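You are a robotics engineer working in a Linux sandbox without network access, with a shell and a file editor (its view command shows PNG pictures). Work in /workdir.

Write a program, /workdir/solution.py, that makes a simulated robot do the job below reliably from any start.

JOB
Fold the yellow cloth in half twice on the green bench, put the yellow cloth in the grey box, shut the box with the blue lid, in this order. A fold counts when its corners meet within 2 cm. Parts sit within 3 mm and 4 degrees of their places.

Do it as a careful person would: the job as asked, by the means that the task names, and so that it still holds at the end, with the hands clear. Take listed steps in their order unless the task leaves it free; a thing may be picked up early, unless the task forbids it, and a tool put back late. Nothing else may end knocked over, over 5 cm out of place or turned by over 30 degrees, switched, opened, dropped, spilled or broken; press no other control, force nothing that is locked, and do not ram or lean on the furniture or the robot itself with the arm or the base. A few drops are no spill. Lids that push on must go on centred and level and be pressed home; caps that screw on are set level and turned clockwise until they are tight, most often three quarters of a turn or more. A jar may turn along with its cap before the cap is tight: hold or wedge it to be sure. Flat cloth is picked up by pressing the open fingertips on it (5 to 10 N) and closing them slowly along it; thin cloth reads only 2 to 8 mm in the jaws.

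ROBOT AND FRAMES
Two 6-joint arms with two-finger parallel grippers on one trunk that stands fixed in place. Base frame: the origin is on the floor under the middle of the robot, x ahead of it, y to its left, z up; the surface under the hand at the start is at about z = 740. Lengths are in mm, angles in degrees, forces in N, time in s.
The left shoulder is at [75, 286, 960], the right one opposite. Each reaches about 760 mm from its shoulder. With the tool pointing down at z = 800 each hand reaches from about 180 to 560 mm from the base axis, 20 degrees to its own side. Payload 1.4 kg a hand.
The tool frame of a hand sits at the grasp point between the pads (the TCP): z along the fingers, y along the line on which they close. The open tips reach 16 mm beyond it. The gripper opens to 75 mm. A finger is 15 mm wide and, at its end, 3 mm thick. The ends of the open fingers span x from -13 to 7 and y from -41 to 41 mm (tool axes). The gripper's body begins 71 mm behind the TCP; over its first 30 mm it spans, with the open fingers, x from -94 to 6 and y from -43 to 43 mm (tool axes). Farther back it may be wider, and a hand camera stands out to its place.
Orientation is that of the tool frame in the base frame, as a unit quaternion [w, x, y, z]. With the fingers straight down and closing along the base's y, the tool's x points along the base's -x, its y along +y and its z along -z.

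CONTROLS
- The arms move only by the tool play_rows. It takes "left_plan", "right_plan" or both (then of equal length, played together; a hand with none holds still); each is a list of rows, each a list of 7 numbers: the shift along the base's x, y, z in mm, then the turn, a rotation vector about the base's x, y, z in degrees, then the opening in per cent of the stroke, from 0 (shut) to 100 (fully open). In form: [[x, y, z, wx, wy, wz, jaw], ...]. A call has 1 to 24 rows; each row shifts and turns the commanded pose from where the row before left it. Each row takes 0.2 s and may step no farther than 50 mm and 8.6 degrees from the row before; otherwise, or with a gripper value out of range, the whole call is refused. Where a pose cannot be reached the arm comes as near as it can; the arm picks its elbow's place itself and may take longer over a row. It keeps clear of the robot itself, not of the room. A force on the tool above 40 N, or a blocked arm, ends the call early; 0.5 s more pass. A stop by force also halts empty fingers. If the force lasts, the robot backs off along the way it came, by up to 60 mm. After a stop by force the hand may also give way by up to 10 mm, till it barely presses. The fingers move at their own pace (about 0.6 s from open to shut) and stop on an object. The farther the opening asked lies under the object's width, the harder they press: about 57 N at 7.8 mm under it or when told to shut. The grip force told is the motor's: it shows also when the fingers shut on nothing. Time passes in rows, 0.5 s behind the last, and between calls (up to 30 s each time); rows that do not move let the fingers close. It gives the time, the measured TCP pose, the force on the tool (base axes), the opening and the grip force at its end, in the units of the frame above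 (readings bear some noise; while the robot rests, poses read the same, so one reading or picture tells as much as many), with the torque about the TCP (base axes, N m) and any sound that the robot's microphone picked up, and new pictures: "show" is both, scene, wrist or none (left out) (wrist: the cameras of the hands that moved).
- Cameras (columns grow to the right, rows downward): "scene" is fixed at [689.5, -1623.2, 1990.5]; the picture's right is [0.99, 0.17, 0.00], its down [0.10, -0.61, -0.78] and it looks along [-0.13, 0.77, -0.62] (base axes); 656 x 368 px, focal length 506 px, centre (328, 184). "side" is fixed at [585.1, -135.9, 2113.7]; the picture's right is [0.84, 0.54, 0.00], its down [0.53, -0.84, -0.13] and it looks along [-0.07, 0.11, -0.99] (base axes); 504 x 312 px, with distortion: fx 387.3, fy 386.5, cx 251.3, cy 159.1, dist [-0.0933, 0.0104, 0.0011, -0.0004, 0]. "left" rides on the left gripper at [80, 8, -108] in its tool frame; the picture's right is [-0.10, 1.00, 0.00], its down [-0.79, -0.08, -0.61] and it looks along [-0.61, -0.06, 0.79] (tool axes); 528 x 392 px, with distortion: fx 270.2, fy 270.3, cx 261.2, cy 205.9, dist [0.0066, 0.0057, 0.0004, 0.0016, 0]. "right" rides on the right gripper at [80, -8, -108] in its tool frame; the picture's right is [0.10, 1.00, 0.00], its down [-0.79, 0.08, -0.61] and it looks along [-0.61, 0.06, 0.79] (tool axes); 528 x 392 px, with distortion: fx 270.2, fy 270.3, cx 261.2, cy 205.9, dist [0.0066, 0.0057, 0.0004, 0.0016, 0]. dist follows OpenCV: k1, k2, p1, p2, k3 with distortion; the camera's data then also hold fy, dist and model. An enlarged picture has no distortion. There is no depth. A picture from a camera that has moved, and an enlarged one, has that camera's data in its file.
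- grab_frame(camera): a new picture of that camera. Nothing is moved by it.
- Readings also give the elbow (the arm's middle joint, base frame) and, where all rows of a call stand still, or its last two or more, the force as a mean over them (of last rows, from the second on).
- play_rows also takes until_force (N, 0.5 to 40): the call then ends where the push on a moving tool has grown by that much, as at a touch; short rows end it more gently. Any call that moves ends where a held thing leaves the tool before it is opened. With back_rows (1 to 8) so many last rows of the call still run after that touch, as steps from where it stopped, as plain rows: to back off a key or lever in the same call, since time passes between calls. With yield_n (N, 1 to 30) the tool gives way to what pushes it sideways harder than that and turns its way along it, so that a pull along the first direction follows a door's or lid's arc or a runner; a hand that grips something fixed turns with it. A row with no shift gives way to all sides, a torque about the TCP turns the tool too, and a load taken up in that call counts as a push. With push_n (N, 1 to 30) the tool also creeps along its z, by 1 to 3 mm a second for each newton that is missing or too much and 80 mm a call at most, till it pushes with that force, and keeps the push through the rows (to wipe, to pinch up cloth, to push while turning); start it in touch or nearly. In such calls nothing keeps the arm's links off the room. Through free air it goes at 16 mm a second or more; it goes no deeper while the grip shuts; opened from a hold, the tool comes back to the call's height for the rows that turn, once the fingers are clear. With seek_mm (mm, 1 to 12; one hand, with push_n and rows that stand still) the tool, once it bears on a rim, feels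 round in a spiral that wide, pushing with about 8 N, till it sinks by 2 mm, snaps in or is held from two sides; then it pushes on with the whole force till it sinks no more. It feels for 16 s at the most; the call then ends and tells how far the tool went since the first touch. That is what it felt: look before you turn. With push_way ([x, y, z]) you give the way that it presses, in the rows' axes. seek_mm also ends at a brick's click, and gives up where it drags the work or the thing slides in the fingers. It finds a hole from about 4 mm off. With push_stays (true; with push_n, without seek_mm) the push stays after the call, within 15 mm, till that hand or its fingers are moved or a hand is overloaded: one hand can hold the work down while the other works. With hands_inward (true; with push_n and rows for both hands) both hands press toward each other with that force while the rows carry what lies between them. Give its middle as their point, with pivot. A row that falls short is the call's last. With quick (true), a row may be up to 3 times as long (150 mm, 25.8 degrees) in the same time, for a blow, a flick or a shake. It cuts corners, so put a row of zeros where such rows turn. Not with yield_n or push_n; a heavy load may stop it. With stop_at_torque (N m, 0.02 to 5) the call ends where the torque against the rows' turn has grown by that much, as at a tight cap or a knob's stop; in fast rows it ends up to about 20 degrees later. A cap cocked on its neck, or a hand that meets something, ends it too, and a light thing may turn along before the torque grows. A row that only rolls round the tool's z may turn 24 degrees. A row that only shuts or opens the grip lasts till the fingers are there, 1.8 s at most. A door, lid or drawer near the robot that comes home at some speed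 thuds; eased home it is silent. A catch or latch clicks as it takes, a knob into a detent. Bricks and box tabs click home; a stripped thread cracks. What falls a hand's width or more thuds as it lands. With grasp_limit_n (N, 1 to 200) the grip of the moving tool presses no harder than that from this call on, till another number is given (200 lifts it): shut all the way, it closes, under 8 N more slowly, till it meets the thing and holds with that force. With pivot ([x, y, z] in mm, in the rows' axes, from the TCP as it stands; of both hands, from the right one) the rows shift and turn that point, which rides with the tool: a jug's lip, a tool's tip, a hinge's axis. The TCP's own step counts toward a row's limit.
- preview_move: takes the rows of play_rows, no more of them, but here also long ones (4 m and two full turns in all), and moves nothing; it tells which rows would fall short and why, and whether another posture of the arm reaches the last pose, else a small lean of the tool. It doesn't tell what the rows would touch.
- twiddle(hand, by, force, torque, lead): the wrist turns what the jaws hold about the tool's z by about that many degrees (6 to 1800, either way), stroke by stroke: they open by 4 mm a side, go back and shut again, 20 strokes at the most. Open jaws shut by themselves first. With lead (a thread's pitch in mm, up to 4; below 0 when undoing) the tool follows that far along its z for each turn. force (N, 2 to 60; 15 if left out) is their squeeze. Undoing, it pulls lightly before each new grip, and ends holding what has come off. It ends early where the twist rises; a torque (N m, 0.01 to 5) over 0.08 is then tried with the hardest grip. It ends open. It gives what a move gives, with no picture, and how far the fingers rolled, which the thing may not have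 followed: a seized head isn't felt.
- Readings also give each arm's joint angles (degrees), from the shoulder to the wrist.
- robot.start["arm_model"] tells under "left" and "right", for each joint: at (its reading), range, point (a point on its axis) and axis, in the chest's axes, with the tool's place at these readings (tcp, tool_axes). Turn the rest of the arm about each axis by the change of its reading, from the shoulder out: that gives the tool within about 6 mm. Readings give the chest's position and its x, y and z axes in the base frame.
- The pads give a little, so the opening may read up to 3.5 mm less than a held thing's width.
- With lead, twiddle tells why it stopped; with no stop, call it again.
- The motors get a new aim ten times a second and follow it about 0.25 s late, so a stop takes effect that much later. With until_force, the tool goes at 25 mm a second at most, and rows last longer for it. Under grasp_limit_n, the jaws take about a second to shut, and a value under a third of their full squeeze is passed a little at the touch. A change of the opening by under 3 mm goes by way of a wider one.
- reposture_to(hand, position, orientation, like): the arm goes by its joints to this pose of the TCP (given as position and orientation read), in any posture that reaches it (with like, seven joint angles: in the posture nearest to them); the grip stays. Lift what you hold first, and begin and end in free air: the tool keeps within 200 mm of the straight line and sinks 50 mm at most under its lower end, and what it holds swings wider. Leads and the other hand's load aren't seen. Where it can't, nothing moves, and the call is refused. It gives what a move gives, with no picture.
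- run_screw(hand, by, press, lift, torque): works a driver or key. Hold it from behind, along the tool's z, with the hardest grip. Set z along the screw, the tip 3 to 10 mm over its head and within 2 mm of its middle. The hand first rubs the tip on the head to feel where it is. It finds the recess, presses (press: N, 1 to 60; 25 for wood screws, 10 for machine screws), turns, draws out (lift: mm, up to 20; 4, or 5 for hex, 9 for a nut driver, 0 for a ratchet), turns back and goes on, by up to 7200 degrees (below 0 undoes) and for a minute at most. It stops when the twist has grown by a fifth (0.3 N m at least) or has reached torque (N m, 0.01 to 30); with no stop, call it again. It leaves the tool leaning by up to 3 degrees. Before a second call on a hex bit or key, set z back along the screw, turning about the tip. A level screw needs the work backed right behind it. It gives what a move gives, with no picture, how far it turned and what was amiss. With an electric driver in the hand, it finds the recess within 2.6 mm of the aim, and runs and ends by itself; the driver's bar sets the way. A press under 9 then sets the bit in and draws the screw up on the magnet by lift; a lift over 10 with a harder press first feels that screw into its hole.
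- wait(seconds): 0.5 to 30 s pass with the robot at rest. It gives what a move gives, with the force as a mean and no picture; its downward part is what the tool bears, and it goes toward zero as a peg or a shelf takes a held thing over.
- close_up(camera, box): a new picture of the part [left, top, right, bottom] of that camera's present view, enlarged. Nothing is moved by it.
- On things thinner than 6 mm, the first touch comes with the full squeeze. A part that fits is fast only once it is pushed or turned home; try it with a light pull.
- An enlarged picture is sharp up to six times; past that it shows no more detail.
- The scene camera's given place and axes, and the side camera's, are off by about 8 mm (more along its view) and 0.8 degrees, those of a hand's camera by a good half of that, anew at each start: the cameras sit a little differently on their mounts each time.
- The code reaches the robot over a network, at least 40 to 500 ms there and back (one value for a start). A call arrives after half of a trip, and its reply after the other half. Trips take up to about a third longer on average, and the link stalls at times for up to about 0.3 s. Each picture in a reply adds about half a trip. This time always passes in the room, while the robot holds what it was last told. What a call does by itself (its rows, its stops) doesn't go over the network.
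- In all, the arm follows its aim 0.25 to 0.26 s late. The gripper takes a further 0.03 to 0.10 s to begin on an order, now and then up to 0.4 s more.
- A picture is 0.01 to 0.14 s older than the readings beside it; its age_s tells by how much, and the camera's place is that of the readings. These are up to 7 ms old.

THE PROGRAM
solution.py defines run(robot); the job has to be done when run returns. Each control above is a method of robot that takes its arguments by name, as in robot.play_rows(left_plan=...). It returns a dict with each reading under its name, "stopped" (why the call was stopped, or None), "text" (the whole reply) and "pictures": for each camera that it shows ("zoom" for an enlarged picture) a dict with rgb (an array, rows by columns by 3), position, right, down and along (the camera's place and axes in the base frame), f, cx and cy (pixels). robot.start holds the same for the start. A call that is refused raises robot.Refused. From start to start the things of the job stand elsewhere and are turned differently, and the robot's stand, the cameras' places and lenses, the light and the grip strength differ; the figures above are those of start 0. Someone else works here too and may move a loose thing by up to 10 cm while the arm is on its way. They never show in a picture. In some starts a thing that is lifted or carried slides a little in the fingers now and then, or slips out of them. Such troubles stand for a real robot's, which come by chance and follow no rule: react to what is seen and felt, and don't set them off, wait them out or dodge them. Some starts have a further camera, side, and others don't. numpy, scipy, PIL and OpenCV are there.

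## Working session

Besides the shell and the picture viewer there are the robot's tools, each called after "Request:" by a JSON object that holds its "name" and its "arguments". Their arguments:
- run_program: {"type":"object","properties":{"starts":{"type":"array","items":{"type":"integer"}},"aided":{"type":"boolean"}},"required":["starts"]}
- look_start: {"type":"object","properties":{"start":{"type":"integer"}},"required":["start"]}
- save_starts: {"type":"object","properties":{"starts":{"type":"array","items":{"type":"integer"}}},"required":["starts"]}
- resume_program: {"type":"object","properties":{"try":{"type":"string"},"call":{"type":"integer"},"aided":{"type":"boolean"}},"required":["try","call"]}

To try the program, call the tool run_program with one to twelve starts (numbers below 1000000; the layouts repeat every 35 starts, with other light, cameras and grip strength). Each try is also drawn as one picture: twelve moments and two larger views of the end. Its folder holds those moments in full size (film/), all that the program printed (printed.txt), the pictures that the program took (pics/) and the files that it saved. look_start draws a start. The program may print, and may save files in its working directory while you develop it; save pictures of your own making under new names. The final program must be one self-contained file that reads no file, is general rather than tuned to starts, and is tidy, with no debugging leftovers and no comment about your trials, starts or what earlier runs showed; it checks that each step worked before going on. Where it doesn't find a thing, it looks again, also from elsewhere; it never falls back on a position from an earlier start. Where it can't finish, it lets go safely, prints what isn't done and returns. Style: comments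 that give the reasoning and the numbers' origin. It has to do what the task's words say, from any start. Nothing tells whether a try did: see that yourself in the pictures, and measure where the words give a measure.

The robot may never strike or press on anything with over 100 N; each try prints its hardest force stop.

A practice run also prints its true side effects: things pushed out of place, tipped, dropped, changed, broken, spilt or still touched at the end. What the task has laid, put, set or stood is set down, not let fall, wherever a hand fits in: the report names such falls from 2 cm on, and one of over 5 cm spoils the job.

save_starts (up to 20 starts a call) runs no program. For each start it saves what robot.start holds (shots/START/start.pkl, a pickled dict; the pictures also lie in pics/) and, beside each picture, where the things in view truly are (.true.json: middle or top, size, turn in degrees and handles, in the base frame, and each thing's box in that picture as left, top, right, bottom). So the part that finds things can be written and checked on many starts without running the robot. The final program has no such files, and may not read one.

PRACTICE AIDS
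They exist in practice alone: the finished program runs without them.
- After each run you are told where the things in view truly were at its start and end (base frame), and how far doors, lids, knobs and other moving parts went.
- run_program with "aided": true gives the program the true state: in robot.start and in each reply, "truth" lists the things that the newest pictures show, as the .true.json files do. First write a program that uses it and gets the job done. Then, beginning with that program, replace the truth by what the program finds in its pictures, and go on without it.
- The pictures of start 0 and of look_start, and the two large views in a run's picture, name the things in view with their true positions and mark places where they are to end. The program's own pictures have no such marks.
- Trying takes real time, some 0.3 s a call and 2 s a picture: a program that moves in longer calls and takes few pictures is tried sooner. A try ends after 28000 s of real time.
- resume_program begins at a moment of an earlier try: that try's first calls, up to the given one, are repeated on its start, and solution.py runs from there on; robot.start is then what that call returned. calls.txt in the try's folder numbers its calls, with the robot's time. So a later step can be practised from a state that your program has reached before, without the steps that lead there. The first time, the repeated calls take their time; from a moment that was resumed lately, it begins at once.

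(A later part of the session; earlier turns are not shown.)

View /workdir/dev/m.png

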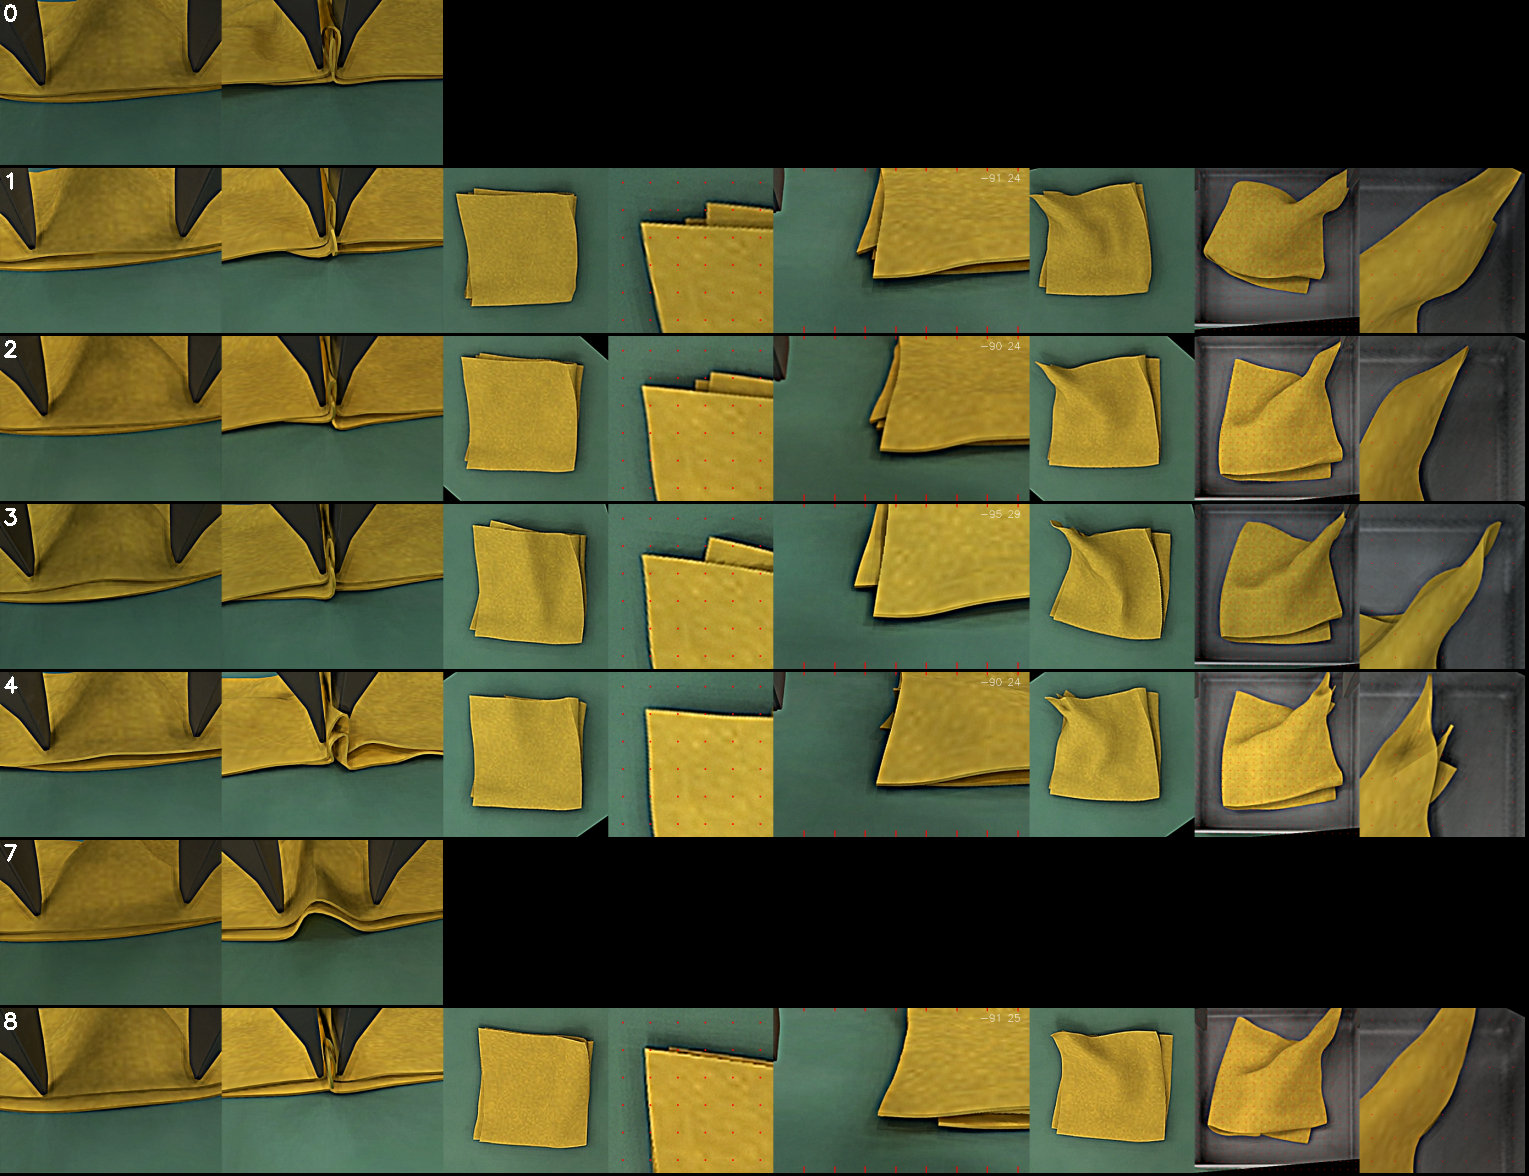

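```bash
cd /workdir && sed -n 1,345p src/a_base.py
```

```text
import math
import re
from collections import namedtuple

import cv2
import numpy as np
from scipy import ndimage
from scipy.spatial.transform import Rotation

UP = np.array([0.0, 0.0, 1.0])
AHEAD = np.array([1.0, 0.0, 0.0])
DOWN = np.diag([-1.0, 1.0, -1.0])
JOINTS = [0, 1, 3, 4, 5, 6]
STROKE = 75.0
EMPTY = 0.8
TIP = np.array([4.0, 0.0, 16.0])
APEX = np.array([7.0, 38.5, 14.0])
STIFFNESS = np.array([80.0, 80.0, 80.0, 10.0, 10.0, 10.0])
ERROR_MEAN = np.r_[np.zeros(6), 0.04, 0.06, 0.45, np.zeros(9)]
ERROR_SIGMA = np.r_[1.5, 1.5, 1.5, 3, 3, 3, 0.03, 0.04, 0.2, 4, 4, 8, 0.5, 0.5, 0.5, 15, 15, 15]
PLAY = np.array([0.2, 0.15, 0.15, 0.25, 0.25, 0.3])
EASINGS = sorted((math.hypot(tilt, twist), tilt, twist) for tilt in range(-30, 55, 5) for twist in range(0, 40, 6))
EDGE_TERMS = 5
CELL = 4.0
GRID = np.stack(np.meshgrid(np.arange(140, 900, CELL), np.arange(-640, 640, CELL), 0.0, indexing="ij"), -1)[:, :, 0]

Slab = namedtuple("Slab", "name colour half radius depth top knob")
LID = Slab("lid", "blue", 102.0, 10.0, 3.0, 9.0, 26.0)
BOX = Slab("box", "grey", 100.0, 9.0, 45.0, 45.0, 0.0)
KNOB = 13.0
# (z, least x, greatest x, half width at the least)
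HULL = [(16, -13, 7, 0), (-12, -35, 15, 10), (-40, -60, 22, 20), (-71, -94, 30, 43), (-101, -94, 105, 43)]


class Trouble(Exception):
    """A step did not work."""


def turn(degrees):
    return cv2.Rodrigues(np.radians(np.asarray(degrees, float)))[0]


def turn_vector(matrix):
    return np.degrees(Rotation.from_matrix(matrix).as_rotvec())


def unit(v):
    return np.asarray(v, float) / np.linalg.norm(v)


def heading(degrees):
    return np.array([np.cos(np.radians(degrees)), np.sin(np.radians(degrees)), 0.0])


def bearing(v):
    return np.degrees(np.arctan2(v[1], v[0]))


def wrap(degrees, period=360.0):
    return (degrees + period / 2) % period - period / 2


def hand_axes(yaw=0.0, tilt=0.0):
    return turn([0, 0, yaw]) @ turn([0, -tilt, 0]) @ DOWN


def fit(blocks, mean, sigma, scales, first=None):
    x = np.array(mean if first is None else first, float)
    weight = 1.0 / np.asarray(sigma, float) ** 2
    for scale in scales:
        normal, slope = np.diag(weight), weight * (x - mean)
        for function, index in blocks:
            part = x[index]
            miss = function(part)
            if len(miss) == 0:
                continue
            jac = np.array([function(part + 1e-3 * e) - miss for e in np.eye(len(part))]).T / 1e-3
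            trust = 1.0 / (1.0 + (miss / scale) ** 2)
            normal[np.ix_(index, index)] += jac.T @ (jac * trust[:, None])
            slope[index] += jac.T @ (trust * miss)
        x -= np.linalg.solve(normal, slope)
    return x


class Arm:
    def __init__(self, name, start):
        self.name = name
        self.side = 1 if name == "left" else -1
        model, chest = start["arm_model"][name], np.array(start["chest position"])
        self.zero = np.array(model["at"])[JOINTS]
        self.limits = np.array(model["range"])[JOINTS]
        self.points = np.array(model["point"])[JOINTS] + chest
        self.axes = np.array([unit(a) for a in np.array(model["axis"])[JOINTS]])
        self.tool = (np.array(model["tcp"]) + chest,
                     Rotation.from_matrix(np.array(model["tool_axes"]).T).as_matrix())
        self.base = self.points[0]
        place, rot, points, _ = self.chain(np.array([0, 0, 90, 90, 90, 0]))
        self.shoulder = points[1] - self.base
        self.wrist = rot.T @ (np.array([points[5][0], place[1], points[4][2]]) - place)
        forearm = points[3] - points[2]
        self.lengths = points[2][2] - points[1][2], np.linalg.norm(forearm), points[3][2] - points[4][2]
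        self.crook = math.atan2(forearm[2], forearm[0])
        self.errors = ERROR_MEAN.copy()
        self.trim = np.zeros(6)
        self.read(start)
        self.command = self.chain(self.angles)[:2]
        self.adrift = True
        self.jaw = self.width
        place, axes = camera_pose(start["pictures"][name])
        self.mount = (self.command[1].T @ (place - self.command[0]), self.command[1].T @ axes)

    def read(self, reply):
        self.angles = np.array(reply[self.name + "_joint angles"])[JOINTS]
        self.width = reply[self.name + "_gripper_width"]
        self.force = np.array(reply.get(self.name + "_mean force", reply[self.name + "_ft_force"]))

    def chain(self, angles):
        rot, shift, points, axes = np.eye(3), np.zeros(3), [], []
        for point, axis, angle in zip(self.points, self.axes, angles - self.zero):
            points.append(rot @ point + shift)
            axes.append(rot @ axis)
            rot = rot @ turn(axis * angle)
            shift = points[-1] - rot @ point
        return rot @ self.tool[0] + shift, rot @ self.tool[1], np.array(points), np.array(axes)

    def moments(self, angles):
        place, rot, points, axes = self.chain(angles)
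        masses = [(2, points[2], 9.0), (3, points[3], 8.0), (6, place + rot @ [-40, 0, -120], 12.0)]
        return np.array([sum(np.cross(at - points[j], -UP * newtons) @ axes[j] / 1000
                             for link, at, newtons in masses if link > j) for j in (1, 2, 3)])

    def slack(self, angles, errors=None, moments=None):
        errors = self.errors if errors is None else errors
        moments = self.moments(angles) if moments is None else moments
        return errors[:6] + np.r_[0, errors[6:9] * moments, 0, 0]

    def pose(self):
        place, rot = self.chain(self.angles + self.slack(self.angles))[:2]
        return place + self.errors[15:], rot

    def tip(self):
        place, rot = self.pose()
        return place + rot @ TIP

    def lens(self, errors=None):
        errors = self.errors if errors is None else errors
        return self.mount[0] + self.mount[1] @ errors[9:12], self.mount[1] @ turn(errors[12:15])

    def camera(self, angles, errors=None, moments=None, play=0.0):
        errors = self.errors if errors is None else errors
        place, rot = self.chain(angles + self.slack(angles, errors, moments) + play)[:2]
        offset, axes = self.lens(errors)
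        return place + errors[15:] + rot @ offset, rot @ axes

    def solve(self, place, rot, margin=0.0):
        wrist = place - self.errors[15:] + rot @ self.wrist - self.base
        swing = math.atan2(wrist[1], wrist[0])
        cos, sin = math.cos(swing), math.sin(swing)
        x, _, z = (np.array([[cos, sin, 0], [-sin, cos, 0], [0, 0, 1]]) @ rot).T
        pitch = math.atan2(z[0], z[2]) % (2 * math.pi)
        level = np.array([math.cos(pitch), 0, -math.sin(pitch)])
        roll = math.atan2(x @ [-z[1] * math.sin(pitch), math.hypot(z[0], z[2]), -z[1] * math.cos(pitch)], x @ level)
        upper, fore, link = self.lengths
        out = math.hypot(wrist[0], wrist[1]) - self.shoulder[0] - link * math.sin(pitch)
        high = wrist[2] - self.shoulder[2] - link * math.cos(pitch)
        bend = (out ** 2 + high ** 2 - upper ** 2 - fore ** 2) / (2 * upper * fore)
        if abs(bend) > math.cos(math.radians(3 * margin)):
            return None
        bend = math.acos(bend)
        lift = math.atan2(out, high) - math.atan2(fore * math.sin(bend), upper + fore * math.cos(bend))
        elbow = bend + self.crook
        angles = np.degrees([-self.side * swing, lift, elbow, pitch - lift - elbow,
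                             math.pi / 2 + self.side * math.asin(z[1]), -self.side * roll])
        inside = (angles > self.limits[:, 0] + margin).all() and (angles < self.limits[:, 1] - margin).all()
        return angles if inside else None

    def reaches(self, tip, rot, margin=6.0):
        place = tip - rot @ TIP
        camera, palm = place + rot @ self.mount[0] - self.base, place - 100 * rot[:, 2] - self.base
        clear = (camera[0] > 130 or camera[2] > -40) and palm[0] > 170
        return clear and self.solve(place, rot, margin) is not None

    def ease(self, tip, rot, margin=6.0):
        """The reachable axes nearest to the wanted ones, and how far they differ."""
        swing = bearing(tip - self.base)
        back = -np.sign(wrap(bearing(-rot[:, 0]) - swing))
        for cost, tilt, twist in EASINGS:
            eased = turn(heading(swing - 90) * tilt) @ turn(UP * back * twist) @ rot
            if self.reaches(tip, eased, margin):
                return eased, cost
        return rot, np.inf

    def aim(self, tip, rot):
        angles = self.solve(tip - rot @ TIP, rot)
        if angles is None:
            raise Trouble(f"the {self.name} hand cannot reach {np.round(tip)}")
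        return angles - self.slack(angles)

    def order(self, tip, rot, push=None):
        angles = self.aim(tip, rot)
        if push is not None:
            points, axes = self.chain(angles)[2:]
            angles = angles + np.degrees(np.cross(axes, tip - points) @ push / 1000 / STIFFNESS)
        return self.chain(angles + self.trim)[:2]


def camera_pose(picture):
    axes = np.c_[picture["right"], picture["down"], picture["along"]]
    return np.array(picture["position"], float), Rotation.from_matrix(axes).as_matrix()


class View:
    def __init__(self, picture, arm=None):
        self.rgb = picture["rgb"]
        self.arm = arm
        self.angles = None if arm is None else arm.angles.copy()
        self.place, self.axes = camera_pose(picture) if arm is None else arm.camera(arm.angles)
        self.focal = picture["f"]
        self.matrix = np.array([[picture["f"], 0, picture["cx"] - 0.5],
                                [0, picture.get("fy", picture["f"]), picture["cy"] - 0.5], [0, 0, 1]])
        self.dist = np.array(picture.get("dist", np.zeros(5)), float)
        hsv = cv2.cvtColor(cv2.GaussianBlur(self.rgb, (0, 0), 0.7), cv2.COLOR_RGB2HSV).astype(int)
        hue, sat, val = 2 * hsv[..., 0], hsv[..., 1], hsv[..., 2]
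        self.yellow = (hue > 32) & (hue < 70) & (sat > 145) & (val > 35)
        self.green = (hue > 80) & (hue < 190) & (sat > 45) & (val > 18)
        self.blue = (hue > 205) & (hue < 250) & (sat > 80) & (val > 40)
        self.grey = (sat < 60) & (val > 55) & ~self.green

    def rays(self, pixels):
        if len(pixels) == 0:
            return np.zeros((0, 3))
        flat = cv2.undistortPoints(np.array(pixels, float).reshape(-1, 1, 2), self.matrix, self.dist)
        return np.c_[flat.reshape(-1, 2), np.ones(len(pixels))]

    def on_level(self, pixels, z):
        rays = self.rays(pixels) @ self.axes.T
        return self.place + rays * ((z - self.place[2]) / np.minimum(rays[:, 2:], -1e-3))

    def pixels(self, points):
        local = (np.asarray(points, float).reshape(-1, 3) - self.place) @ self.axes
        flat = local[:, :2] / np.maximum(local[:, 2:], 1e-6)
        ahead = (local[:, 2] > 1) & (np.abs(flat).max(axis=1) < 1.5)
        x, y = np.where(ahead[:, None], flat, 0.0).T
        k1, k2, p1, p2, k3 = self.dist
        r2 = x * x + y * y
        radial = 1 + r2 * (k1 + r2 * (k2 + r2 * k3))
        bent = np.c_[x * radial + 2 * p1 * x * y + p2 * (r2 + 2 * x * x),
                     y * radial + p1 * (r2 + 2 * y * y) + 2 * p2 * x * y]
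        return np.where(ahead[:, None], bent * np.diag(self.matrix)[:2] + self.matrix[:2, 2], -1e4)

    def at(self, image, pixels, order=0):
        pixels = np.asarray(pixels)
        return ndimage.map_coordinates(image, [pixels[..., 1], pixels[..., 0]], order=order)

    def border(self, mask, outside, shade, every=5):
        """Sub-pixel points where the mask meets the outside mask."""
        labels, _ = ndimage.label(mask)
        mask = mask & (np.bincount(labels.ravel())[labels] > 300)
        contours = cv2.findContours(mask.astype(np.uint8), cv2.RETR_EXTERNAL, cv2.CHAIN_APPROX_NONE)[0]
        if not contours:
            return np.zeros((0, 2))
        pixels = np.vstack([c[::every, 0] for c in contours])
        pixels = pixels[((pixels > 6) & (pixels < np.array(mask.shape[::-1]) - 7)).all(axis=1)]
        slope = np.dstack(np.gradient(cv2.GaussianBlur(mask.astype(np.float32), (0, 0), 2))[::-1])
        out = -slope[pixels[:, 1], pixels[:, 0]]
        out /= np.linalg.norm(out, axis=1, keepdims=True) + 1e-9
        keep = self.at(outside, pixels + 5 * out) & self.at(outside, pixels + 3 * out)
        pixels, out = pixels[keep], out[keep]
        steps = np.arange(-4, 4.01, 0.25)
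        profile = self.at(shade, pixels[:, None] + steps[:, None] * out[:, None], 1)
        high, low = profile[:, :4].mean(axis=1), profile[:, -4:].mean(axis=1)
        share = np.clip((profile - low[:, None]) / (high - low + 1e-6)[:, None], 0, 1)
        return pixels + out * (0.25 * share.sum(axis=1) - 4.125)[:, None]

    def yellowness(self):
        return self.rgb.astype(np.float32) @ np.float32([1.0, 0.3, -0.8])

    def rim(self, colour):
        rgb = self.rgb.astype(np.float32)
        return self.border(getattr(self, colour), self.green, rgb @ np.float32([0.5, -1.0, 0.5]), 3)

    def cloth_border(self, every=5):
        return self.border(self.yellow, self.green, self.yellowness(), every)


def finger_apexes(view):
    """Pixels of the two finger ends, each only where cloth lies behind it."""
    arm, found = view.arm, {}
    shade = view.yellowness()
    for sign in (1, -1):
        local = (APEX * [1, sign, 1] - arm.mount[0]) @ arm.mount[1]
        u, v = np.round(view.matrix @ local / local[2])[:2].astype(int)
        left, top = u - 40, v - 35
        patch, cloth = shade[top:v + 35, left:u + 40], view.yellow[top:v + 35, left:u + 40]
        if cloth.mean() < 0.3:
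            continue
        bright, dark = np.median(patch[cloth]), np.percentile(patch, 2)
        fine = cv2.resize(patch, None, fx=4, fy=4, interpolation=cv2.INTER_LINEAR)
        labels, _ = ndimage.label(fine < (bright + dark) / 2)
        lowest = labels[-1][labels[-1] > 0]
        if len(lowest) == 0:
            continue
        rows, columns = np.nonzero(labels == np.bincount(lowest).argmax())
        end = rows < rows.min() + 8
        apex = np.array([left + (columns[end].mean() + 0.5) / 4 - 0.5, top + rows.min() / 4 - 0.5])
        around = np.linspace(np.pi, 2 * np.pi, 9)
        if rows.min() > 8 and np.ptp(columns[end]) < 40 and view.at(
                view.yellow, apex + 6 * np.c_[np.cos(around), np.sin(around)]).all():
            found[sign] = apex
    return found


def outline_miss(points, corners, bows):
    nearest, miss, normals = np.full(len(points), 1e9), np.zeros(len(points)), np.zeros((len(points), 2))
    for k in range(4):
        edge = corners[(k + 1) % 4] - corners[k]
        length = np.linalg.norm(edge)
        normal = np.array([edge[1], -edge[0]]) / length
        along = (points - corners[k]) @ edge / length ** 2
        within = np.clip(along, 0, 1)
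        off = (points - corners[k]) @ normal - np.sin(np.pi * np.outer(within, 1 + np.arange(EDGE_TERMS))) @ bows[k]
        distance = np.hypot(off, (along - within) * length)
        closer = distance < nearest
        nearest[closer], miss[closer], normals[closer] = distance[closer], np.copysign(distance, off)[closer], normal
    return miss, normals


def find_cloth(views, bench):
    """Rough corners, anticlockwise, from a vote of all views on a grid over the bench."""
    votes = 0
    for view in views:
        pixels = view.pixels(GRID + UP * bench)
        votes = votes + view.at(view.yellow, pixels).astype(int) - view.at(view.green, pixels)
    labels, count = ndimage.label(ndimage.binary_opening(votes.reshape(GRID.shape[:2]) > 0, iterations=2))
    if count == 0:
        return None
    cells = GRID[labels == 1 + np.bincount(labels.ravel())[1:].argmax()][:, :2]
    corners = cv2.boxPoints(cv2.minAreaRect(cells.astype(np.float32))).astype(float)
    corners = corners[np.argsort([bearing(c) for c in corners - corners.mean(axis=0)])]
    return np.c_[corners, np.full(4, bench)]


class Sheet:
    """The outline of the cloth as it lies: four corners, anticlockwise, and four wavy edges."""
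```

```bash
cd /workdir && sed -n 346,690p src/a_base.py; cat src/b_job.py
```

```text
    def __init__(self, corners, bows):
        self.corners, self.bows = corners, bows
        self.middle = corners.mean(axis=0)
        self.edges = np.roll(corners, -1, axis=0) - corners
        self.lengths = np.linalg.norm(self.edges, axis=1)
        self.normals = np.cross(self.edges, UP) / self.lengths[:, None]

    def facing(self, way):
        return int(np.argmax(self.normals @ way))

    def on_edge(self, k, share=0.5):
        bow = self.bows[k] @ np.sin(np.pi * share * (1 + np.arange(EDGE_TERMS)))
        return self.corners[k] + share * self.edges[k] + bow * self.normals[k]


def trace_sheet(views, bench, thickness, guess=None):
    corners = find_cloth(views, bench) if guess is None else guess
    if corners is None:
        return None
    points, weights = [], []
    for view in views:
        seen = view.on_level(view.cloth_border(4), bench + 2)
        sight = seen - view.place
        normals = outline_miss(seen[:, :2], corners[:, :2], np.zeros((4, EDGE_TERMS)))[1]
        slope = (sight[:, :2] * normals).sum(axis=1) / -sight[:, 2]
        hidden = thickness * np.maximum(slope, 0)
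        points.append(seen[:, :2] - normals * hidden[:, None] / 2)
        weights.append(1 / np.hypot(np.linalg.norm(sight, axis=1) / 250 * np.hypot(1, slope), hidden / 2))
    points, weights = np.vstack(points), np.concatenate(weights)
    near = np.abs(outline_miss(points, corners[:, :2], np.zeros((4, EDGE_TERMS)))[0]) < 45
    points, weights = points[near], weights[near]

    def miss(x):
        return outline_miss(points, x[:8].reshape(4, 2), x[8:].reshape(4, -1))[0] * weights

    x = fit([(miss, np.arange(8 + 4 * EDGE_TERMS))], np.r_[corners[:, :2].ravel(), np.zeros(4 * EDGE_TERMS)],
            np.r_[np.full(8, 10.0), np.tile(4.0 / (1 + np.arange(EDGE_TERMS)), 4)], [20, 10, 6, 4, 3, 3])
    sheet = Sheet(np.c_[x[:8].reshape(4, 2), np.full(4, bench)], x[8:].reshape(4, -1))
    sheet.points = points
    return sheet


def calibrate(arms, views, corners, bench, bench_sigma=3.0):
    shape = 9 + 4 * EDGE_TERMS
    mean = [np.r_[corners[:, :2].ravel(), bench, np.zeros(4 * EDGE_TERMS)]]
    sigma = [np.r_[np.full(8, 50.0), bench_sigma, np.tile(10.0 / (1 + np.arange(EDGE_TERMS)), 4)]]
    own, blocks, edges = {}, [], []
    for arm in arms:
        own[arm] = sum(map(len, mean)) + np.arange(len(ERROR_MEAN))
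        mean.append(ERROR_MEAN)
        sigma.append(ERROR_SIGMA)

    def edge_block(view, rays, moments):
        cameras = {}

        def miss(x):
            key = x[shape:].tobytes()
            if key not in cameras:
                cameras[key] = view.arm.camera(view.angles, x[shape:-6], moments, x[-6:])
            place, axes = cameras[key]
            ways = rays @ axes.T
            depth = (x[8] + 1.5 - place[2]) / np.minimum(ways[:, 2], -0.05)
            off, normals = outline_miss(place[:2] + ways[:, :2] * depth[:, None],
                                        x[:8].reshape(4, 2), x[9:shape].reshape(4, -1))
            slant = np.abs(ways[:, 2]) / np.hypot(ways[:, 2], (ways[:, :2] * normals).sum(axis=1))
            return off * slant * view.focal / depth / 0.7
        return miss

    def apex_block(view, sign, ray):
        def miss(x):
            offset, axes = view.arm.lens(x)
            local = (APEX * [1, sign, 1] - offset) @ axes
            return (local[:2] / local[2] - ray[:2]) * view.focal / 0.7
        return miss

    def square(x):
        sides = np.linalg.norm(x.reshape(4, 2) - np.roll(x.reshape(4, 2), 1, axis=0), axis=1)
        return np.r_[(sides - sides.mean()) / 4, (np.linalg.norm(x[:2] - x[4:6]) - np.linalg.norm(x[2:4] - x[6:])) / 10]

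    def anchor_block(arm):
        angles = np.mean([view.angles for view in views if view.arm is arm], axis=0)
        read, moments = arm.chain(angles)[0], arm.moments(angles)
        return lambda x: (arm.chain(angles + arm.slack(angles, x, moments))[0] + x[15:] - read) / 4

    blocks += [(square, np.arange(8))] + [(anchor_block(arm), own[arm]) for arm in arms]
    for view in views:
        play = sum(map(len, mean)) + np.arange(6)
        mean.append(np.zeros(6))
        sigma.append(PLAY)
        pixels = view.cloth_border()
        near = np.linalg.norm(view.on_level(pixels, bench) - corners.mean(axis=0), axis=1) < 300
        edges.append((edge_block(view, view.rays(pixels[near]), view.arm.moments(view.angles)),
                      np.r_[np.arange(shape), own[view.arm], play]))
        blocks += [(apex_block(view, sign, view.rays([pixel])[0]), own[view.arm])
                   for sign, pixel in finger_apexes(view).items()]
    x = fit(edges + blocks, np.concatenate(mean), np.concatenate(sigma), [60, 40, 25, 15, 10, 6, 4, 3, 2, 2, 2, 2])
    for arm in arms:
        arm.errors = x[own[arm]]
    misses = [np.percentile(np.abs(f(x[i])), 75) * 0.7 if len(f(x[i])) else 0.0 for f, i in edges]
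    play = np.abs([x[i[-6:]] / PLAY for _, i in edges]).max()
    note("calibrate", x[8], np.round(misses, 2).tolist(), play, len(blocks) - 3)  #D
    return Sheet(np.c_[x[:8].reshape(4, 2), np.full(4, x[8])], x[9:shape].reshape(4, -1)), max(misses) < 1.5 and play < 4


def spot_slab(views, slab, height, least=0.25):
    """Rough pose of the box or lid: a square rimmed with its colour, with green all round it."""
    counts = np.zeros((3, GRID[..., 0].size))
    for view in views:
        pixels = view.pixels(GRID + UP * height)
        counts += [view.at(mask, pixels) for mask in (getattr(view, slab.colour), view.yellow, view.green)]
    seen = counts.sum(axis=0).reshape(GRID.shape[:2]) > 0
    own, yellow, green = (counts / (counts.sum(axis=0) + 1e-6)).reshape(3, *GRID.shape[:2]).astype(np.float32)
    reach = np.arange(-38, 39) * CELL
    offsets = np.stack(np.meshgrid(reach, reach, 0.0, indexing="ij"), -1)[:, :, 0]
    best = 0.0, None
    for yaw in range(-42, 48, 6):
        out = np.abs(offsets @ turn(UP * yaw)).max(axis=-1) - slab.half
        score = 1.0
        for share, low, high in ((own + yellow, -slab.half - 1, -2), (own, -18, -2), (green + 0.4 * ~seen, 2, 18)):
            zone = ((out > low) & (out < high)).astype(np.float32)
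            score = score * cv2.filter2D(share.astype(np.float32), -1, zone / zone.sum(), borderType=cv2.BORDER_CONSTANT)
        if score.max() > best[0]:
            best = score.max(), (GRID.reshape(-1, 3)[score.argmax()] + UP * height, turn(UP * yaw))
    note("spot", slab.name, best[0], best[1] and (best[1][0], bearing(best[1][1][:, 0])))  #D
    return best[1] if best[0] > least else None


def trace_slab(views, slab, guess, sigma, gate=25.0):
    """Fits the silhouette; gives the pose and how many of the four sides were seen to fit."""
    rays = [view.rays(view.rim(slab.colour)) @ view.axes.T for view in views]
    eyes = np.vstack([np.tile(view.place, (len(own), 1)) for view, own in zip(views, rays)])
    rays = np.vstack(rays)
    steep = rays[:, 2] < -0.3
    eyes, rays = eyes[steep], rays[steep]

    def pose(x):
        return guess[0] + x[:3], turn(x[3:]) @ guess[1]

    def grazes(x):
        place, rot = pose(x)
        start, way = (eyes - place) @ rot, rays @ rot
        depth = (np.linspace(0, -slab.depth, 2 + int(slab.depth / 6)) - start[:, 2:]) / way[:, 2:]
        points = start[:, None, :2] + way[:, None, :2] * depth[..., None]
        corner = np.abs(points) - (slab.half - slab.radius)
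        out = np.linalg.norm(np.maximum(corner, 0), axis=-1) + np.minimum(corner.max(axis=-1), 0) - slab.radius
        return out.min(axis=1), points[np.arange(len(out)), out.argmin(axis=1)]

    near = np.abs(grazes(np.zeros(6))[0]) < gate
    eyes, rays = eyes[near], rays[near]
    x = fit([(lambda x: grazes(x)[0], np.arange(6))], np.zeros(6), sigma, [15, 10, 6, 3, 2, 1, 1, 0.7])
    out, points = grazes(x)
    points = points[np.abs(out) < 1.5]
    sides = np.bincount(np.round(np.arctan2(points[:, 1], points[:, 0]) / (np.pi / 2)).astype(int) % 4, minlength=4)
    note("trace", slab.name, pose(x)[0], turn_vector(pose(x)[1]), sides, len(out), np.round(np.median(np.abs(out)), 2) if len(out) else None)  #D
    return pose(x), int((sides >= 10).sum())


def between(a, b, t):
    return a[0] + t * (b[0] - a[0]), turn(t * turn_vector(b[1] @ a[1].T)) @ a[1]


def viewpoint(arm, target, distance, yaw, tilt=0.0, ahead=22.0):
    """A pose from which the hand camera sees the target, `ahead` degrees off the tool's z."""
    for extra in range(0, 60, 5):
        rot = turn(heading(bearing(target - arm.base) - 90) * extra) @ hand_axes(yaw, tilt)
        sight = rot @ [-np.sin(np.radians(ahead)), 0, np.cos(np.radians(ahead))]
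        tip = target - distance * sight + rot @ (TIP - arm.mount[0])
        if arm.reaches(tip, rot):
            return tip, rot
    return None


class Rig:
    def __init__(self, robot):
        self.robot = robot
        self.left, self.right = self.arms = [Arm(name, robot.start) for name in ("left", "right")]
        self.fixed = [name for name in ("scene", "side") if name in robot.start["pictures"]]
        self.bench = 740.0
        self.reply = robot.start
        self.free = np.zeros(GRID.shape[:2], bool)
        self.places = {"cloth": None, "box": None, "lid": None}
        self.size = None

    def play(self, commands, jaws=None, **options):
        """commands: arm -> list of commanded poses, one for each row."""
        count, done = len(next(iter(commands.values()))), 0
        while done < count:
            part, plans = range(done, min(done + 24, count)), {}
            for arm, poses in commands.items():
                rows = plans[arm.name + "_plan"] = []
                for k in part:
                    arm.jaw = arm.jaw if jaws is None else jaws[k]
                    step = np.r_[poses[k][0] - arm.command[0], turn_vector(poses[k][1] @ arm.command[1].T)]
                    step /= max(1.0, np.linalg.norm(step[:3]) / 49, np.linalg.norm(step[3:]) / 8.5)
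                    rows.append([*step.tolist(), float(np.clip(100 * arm.jaw / STROKE, 0, 100))])
                    arm.command = arm.command[0] + step[:3], turn(step[3:]) @ arm.command[1]
            self.reply = self.robot.play_rows(**plans, **options)
            for arm in self.arms:
                arm.read(self.reply)
            stopped, done = self.reply["stopped"] or "", part.stop
            if stopped or "out of reach" in self.reply["text"]:
                note("STOPPED", self.reply["time_s"], [k.replace("out of reach, approached as far as the arm can","short")[:105] for k in self.reply["text"].split("\n") if not re.match("(left|right|chest|time)[_ ][a-z_ ]*:|stops so|.*joints allow", k)], [a.width for a in commands])  #D
                for arm in commands:
                    if stopped or arm.name + " hand out of reach" in self.reply["text"]:
                        arm.command, arm.adrift = arm.chain(arm.angles)[:2], True
                row = re.search(r"row (\d+)", stopped)
                if row and "left the tool" in stopped and all(arm.width > EMPTY for arm in commands):
                    done = min(part.start + int(row.group(1)), count - 1)
                elif stopped or max(map(float, re.findall(r"short by ([\d.]+) mm", self.reply["text"])), default=99) > 12:
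                    return False
        return True

    def follow(self, tracks, speed, jaw=None, **options):
        """tracks: arm -> commanded poses to pass through; speed in mm/s."""
        tracks = {arm: [arm.command] + list(track) for arm, track in tracks.items()}
        cost = np.max([[max(np.linalg.norm(b[0] - a[0]) / (0.2 * speed),
                            np.linalg.norm(turn_vector(b[1] @ a[1].T)) / min(8.0, 0.1 * speed), 1e-6)
                        for a, b in zip(track, track[1:])] for track in tracks.values()], axis=0)
        marks = np.r_[0, np.cumsum(cost)]
        pace = np.ones(int(np.ceil(marks[-1])) + 1)
        pace[0] = pace[-1] = 0.5
        where = np.interp(np.cumsum(pace) / pace.sum() * marks[-1], marks, np.arange(len(marks)))
        legs = np.minimum(where.astype(int), len(cost) - 1)
        commands = {arm: [between(track[k], track[k + 1], w - k) for k, w in zip(legs, where)]
                    for arm, track in tracks.items()}
        return self.play(commands, None if jaw is None else [jaw] * len(where), **options)

    def move(self, stations, speed=100.0, jaw=None):
        """stations: a list of dicts arm -> (tip, axes), passed in straight lines."""
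        if not self.follow({arm: [arm.order(*poses[arm]) for poses in stations] for arm in stations[0]}, speed, jaw):
            raise Trouble("a move was cut short")

    def travel(self, goals, jaw=None):
        tracks = {}
        for arm, (tip, rot) in goals.items():
            arm.trim = np.zeros(6)
            goal = arm.aim(tip, rot)
            track = [arm.chain(arm.angles + t * (goal - arm.angles))[:2] for t in np.linspace(0, 1, 9)]
            floor = min(track[0][0][2], track[-1][0][2])
            tracks[arm] = [(place + UP * max(0.0, floor - place[2]), axes) for place, axes in track[1:]]
        if not self.follow(tracks, 220.0, jaw):
            return False
        for arm in goals:
            if arm.adrift:
                self.anchor(arm)
        return True

    def allows(self, stations):
        """Asks the robot whether it would pass these stations clear of itself."""
        plans = {}
        for arm in stations[0]:
            if any(arm.solve(poses[arm][0] - poses[arm][1] @ TIP, poses[arm][1]) is None for poses in stations):
                return False
            track = [arm.command] + [arm.order(*poses[arm]) for poses in stations]
            plans[arm.name + "_plan"] = [[*(b[0] - a[0]).tolist(), *turn_vector(b[1] @ a[1].T).tolist(), min(100.0, 100 * arm.jaw / STROKE)]
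                                         for a, b in zip(track, track[1:])]
        text = self.robot.preview_move(**plans)["text"]
        if "fall short" in text: note("preview", text[:150])  #D
        return "fall short" not in text

    def anchor(self, arm):
        x, y, z, w = Rotation.from_matrix(arm.command[1]).as_quat()
        try:
            self.reply = self.robot.reposture_to(hand=arm.name, position=arm.command[0].tolist(), orientation=[w, x, y, z],
                                                 like=self.reply[arm.name + "_joint angles"])
        except self.robot.Refused:
            return
        arm.read(self.reply)
        arm.adrift = False

    def settle(self, poses, tolerance=1.0):
        for _ in range(3):
            off = {arm: pose for arm, pose in poses.items()
                   if np.linalg.norm((arm.tip() - pose[0]) * [1, 1, 0.5]) > tolerance
                   or np.linalg.norm(turn_vector(arm.pose()[1] @ pose[1].T)) > 0.5 * tolerance}
            if not off:
                break
            for arm, pose in off.items():
                arm.trim = np.clip(arm.trim + 0.8 * (arm.aim(*pose) - arm.angles), -2, 2)
            self.play({arm: [arm.order(*pose)] * 2 for arm, pose in off.items()})
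        show(self, "settled", list(poses), poses)  #D

    def press(self, poses, force):
        tracks = {arm: [arm.order(tip - UP, rot), arm.order(tip, rot, -force * UP)] for arm, (tip, rot) in poses.items()}
        if not self.follow(tracks, 40.0):
            raise Trouble("the hand met something on its way down")

    def hold(self, arms, jaws):
        return self.play({arm: [arm.command] * len(jaws) for arm in arms}, jaws)

    def home(self, arm):
        return np.array([280.0, arm.side * 330.0, self.bench + 220]), hand_axes()

    def look(self, arm):
        return View(self.robot.grab_frame(camera=arm.name)["pictures"][arm.name], arm)

    def look_fixed(self):
        return [View(self.robot.grab_frame(camera=name)["pictures"][name]) for name in self.fixed]

    def chart(self, views):
        free, taken = False, False
        for view in views:
            pixels = view.pixels(GRID + UP * self.bench)
            free = free | view.at(view.green | view.yellow, pixels)
            taken = taken | view.at(view.blue | view.grey, pixels)
        self.free = np.where(free | taken, free, self.free.ravel()).reshape(self.free.shape)

    def room(self):
        """A function: how far points lie inside the free part of the bench (below 0: outside)."""
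        free = ndimage.binary_closing(self.free, iterations=2)
        depth = CELL * (ndimage.distance_transform_edt(free) - ndimage.distance_transform_edt(~free))
        return lambda points: ndimage.map_coordinates(depth, ((points - GRID[0, 0])[:, :2] / CELL).T, order=1, mode="nearest")

    def gap(self, points):
        """How near the points come to the box, the lid or its knob."""
        least = np.inf
        for slab in (BOX, LID):
            pose = self.places[slab.name]
            if pose is not None:
                local = (points - pose[0]) @ pose[1]
                for half, top in ((slab.half, 0.0), (KNOB, slab.knob)):
                    out = np.c_[np.abs(local[:, :2]) - half, local[:, 2] - top]
                    least = min(least, (np.linalg.norm(np.maximum(out, 0), axis=1) + np.minimum(out.max(axis=1), 0)).min())
        return least


def hull(stations, jaw):
    """Points on the outside of the hands at these stations."""
    local = np.array([(x, sign * max(half, jaw / 2 + 4), z) for z, low, high, half in HULL
                      for x in np.linspace(low, high, 5) for sign in (-1, 0, 1)]) - TIP
    return np.vstack([tip + local @ rot.T for poses in stations for tip, rot in poses.values()])


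def eased(poses):
    return {arm: (tip, arm.ease(tip, rot)[0]) for arm, (tip, rot) in poses.items()}


def shifted(poses, shift):
    return {arm: (tip + shift, rot) for arm, (tip, rot) in poses.items()}


def raised(poses, height):
    return eased(shifted(poses, UP * height))



# (forward, outward, distance, yaw, tilt, ahead)
SURVEY = [(0, 120, 380, -10, 0, 18), (0, 120, 330, -95, 0, 20), (60, 130, 260, 45, -10, 15),
          (40, 90, 230, -25, 20, 31), (-90, 160, 260, -50, 0, 15)]
SEARCH = [(400, 150), (600, 150), (400, 400), (600, 400)]


def view_from(rig, goals):
    goals = {arm: goal for arm, goal in goals.items() if goal is not None}
    if goals:
        rig.travel(goals, STROKE)
        rig.hold(list(goals), [STROKE])
    return [rig.look(arm) for arm in goals]


def search(rig, finder):
    """Looks all over the bench till the finder gives something."""
    views = rig.look_fixed()
    for x, y in SEARCH:
        found = finder(views)
        if found is not None:
            return found
        views += view_from(rig, {arm: viewpoint(arm, np.array([x, arm.side * y, rig.bench]), 400, 0) for arm in rig.arms})
    return finder(views)


def note_slabs(rig, views, least):
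    rig.chart(views)
    for slab in (BOX, LID):
        rig.places[slab.name] = spot_slab(views, slab, rig.bench + slab.top, least) or rig.places[slab.name]


def survey(rig):
    for _ in range(3):
        corners = search(rig, lambda views: find_cloth(views, rig.bench))
        if corners is None:
            raise Trouble("the cloth is not to be seen")
        views = []
        for forward, outward, distance, yaw, tilt, ahead in SURVEY:
            views += view_from(rig, {arm: viewpoint(arm, corners.mean(axis=0) + [forward, arm.side * outward, 0],
                                                    distance, arm.side * yaw, tilt, ahead) for arm in rig.arms})
        corners = find_cloth(views, rig.bench)
        if corners is None:
            continue
        sheet, agreed = calibrate(rig.arms, views, corners, rig.bench)
        if agreed:
            rig.bench = sheet.middle[2]
            for view in views:
                view.place, view.axes = view.arm.camera(view.angles)
            note_slabs(rig, views, 0.25)
            rig.places["cloth"], rig.size = sheet.middle, sheet.lengths.mean()
            return sheet
        for arm in rig.arms:
            arm.errors = ERROR_MEAN.copy()
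    raise Trouble("the pictures of the cloth do not agree")


def inspect(rig):
    for _ in range(3):
        middle = rig.places["cloth"]
        views = view_from(rig, {arm: viewpoint(arm, middle + [0, arm.side * 120, 0], 350, -65 * arm.side, ahead=19) for arm in rig.arms})
        note_slabs(rig, views, 0.45)
        sheet = trace_sheet(views, rig.bench, 10.0)
        if sheet is None:
            corners = search(rig, lambda views: find_cloth(views, rig.bench))
            if corners is None:
                break
            rig.places["cloth"] = corners.mean(axis=0)
            continue
        rig.places["cloth"] = sheet.middle
        note("inspect", np.round(sheet.corners[:, :2]).tolist(), sheet.lengths); draw(rig, views, sheet, "inspect")  #D
        if np.linalg.norm(sheet.middle - middle) < 50:
            return sheet
    raise Trouble("the cloth is not to be seen")


def locate(rig, slab, arm, height=None):
    """The box or lid as one hand's camera sees it from above."""
    height = rig.bench + slab.top if height is None else height
    for _ in range(4):
        guess = rig.places[slab.name] or search(rig, lambda views: spot_slab(views, slab, height))
        if guess is None:
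            break
        views = view_from(rig, {arm: viewpoint(arm, guess[0], 310, 0, -10, 21)})
        for view in views: keep(view.rgb, "locate")  #D
        pose = rig.places[slab.name] = spot_slab(views, slab, height) if views else None
        if pose is not None and np.linalg.norm(pose[0] - guess[0]) < 40:
            pose, sides = trace_slab(views, slab, pose, [10, 10, 1.5, 0.2, 0.2, 5])
            if sides >= 3:
                rig.chart(views)
                rig.places[slab.name] = pose
                return pose, views[0]
    raise Trouble(f"the {slab.name} is not to be seen")


def lies_still(views, sheet):
    points = np.array([sheet.on_edge(k, share) - 9 * sheet.normals[k] + 2 * UP for k in range(4) for share in np.linspace(0.1, 0.9, 9)])
    return sum(view.at(view.green, view.pixels(points)).sum() for view in views) < 3


def extent(view, start, way):
    """How far the cloth reaches from a point along a way, or None where its end is hidden."""
    steps = np.arange(40, 200, 1.0)
    pixels = view.pixels(start + np.outer(steps, way))
    yellow, green = view.at(view.yellow, pixels), view.at(view.green, pixels)
    if not yellow.any():
        return None
    last = np.nonzero(yellow)[0].max()
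    return steps[last] if green[last:last + 12].any() else None


def edge_shift(view, point, inward, half, height):
    """How far inward of a point the cloth's outline passes, or None where it is not seen there."""
    seen = view.on_level(view.cloth_border(1), point[2] + height) - point
    seen = seen[(np.abs(seen @ np.cross(UP, inward)) < half) & (np.abs(seen @ inward) < 16)]
    return np.median(seen @ inward) if len(seen) >= 8 else None
```

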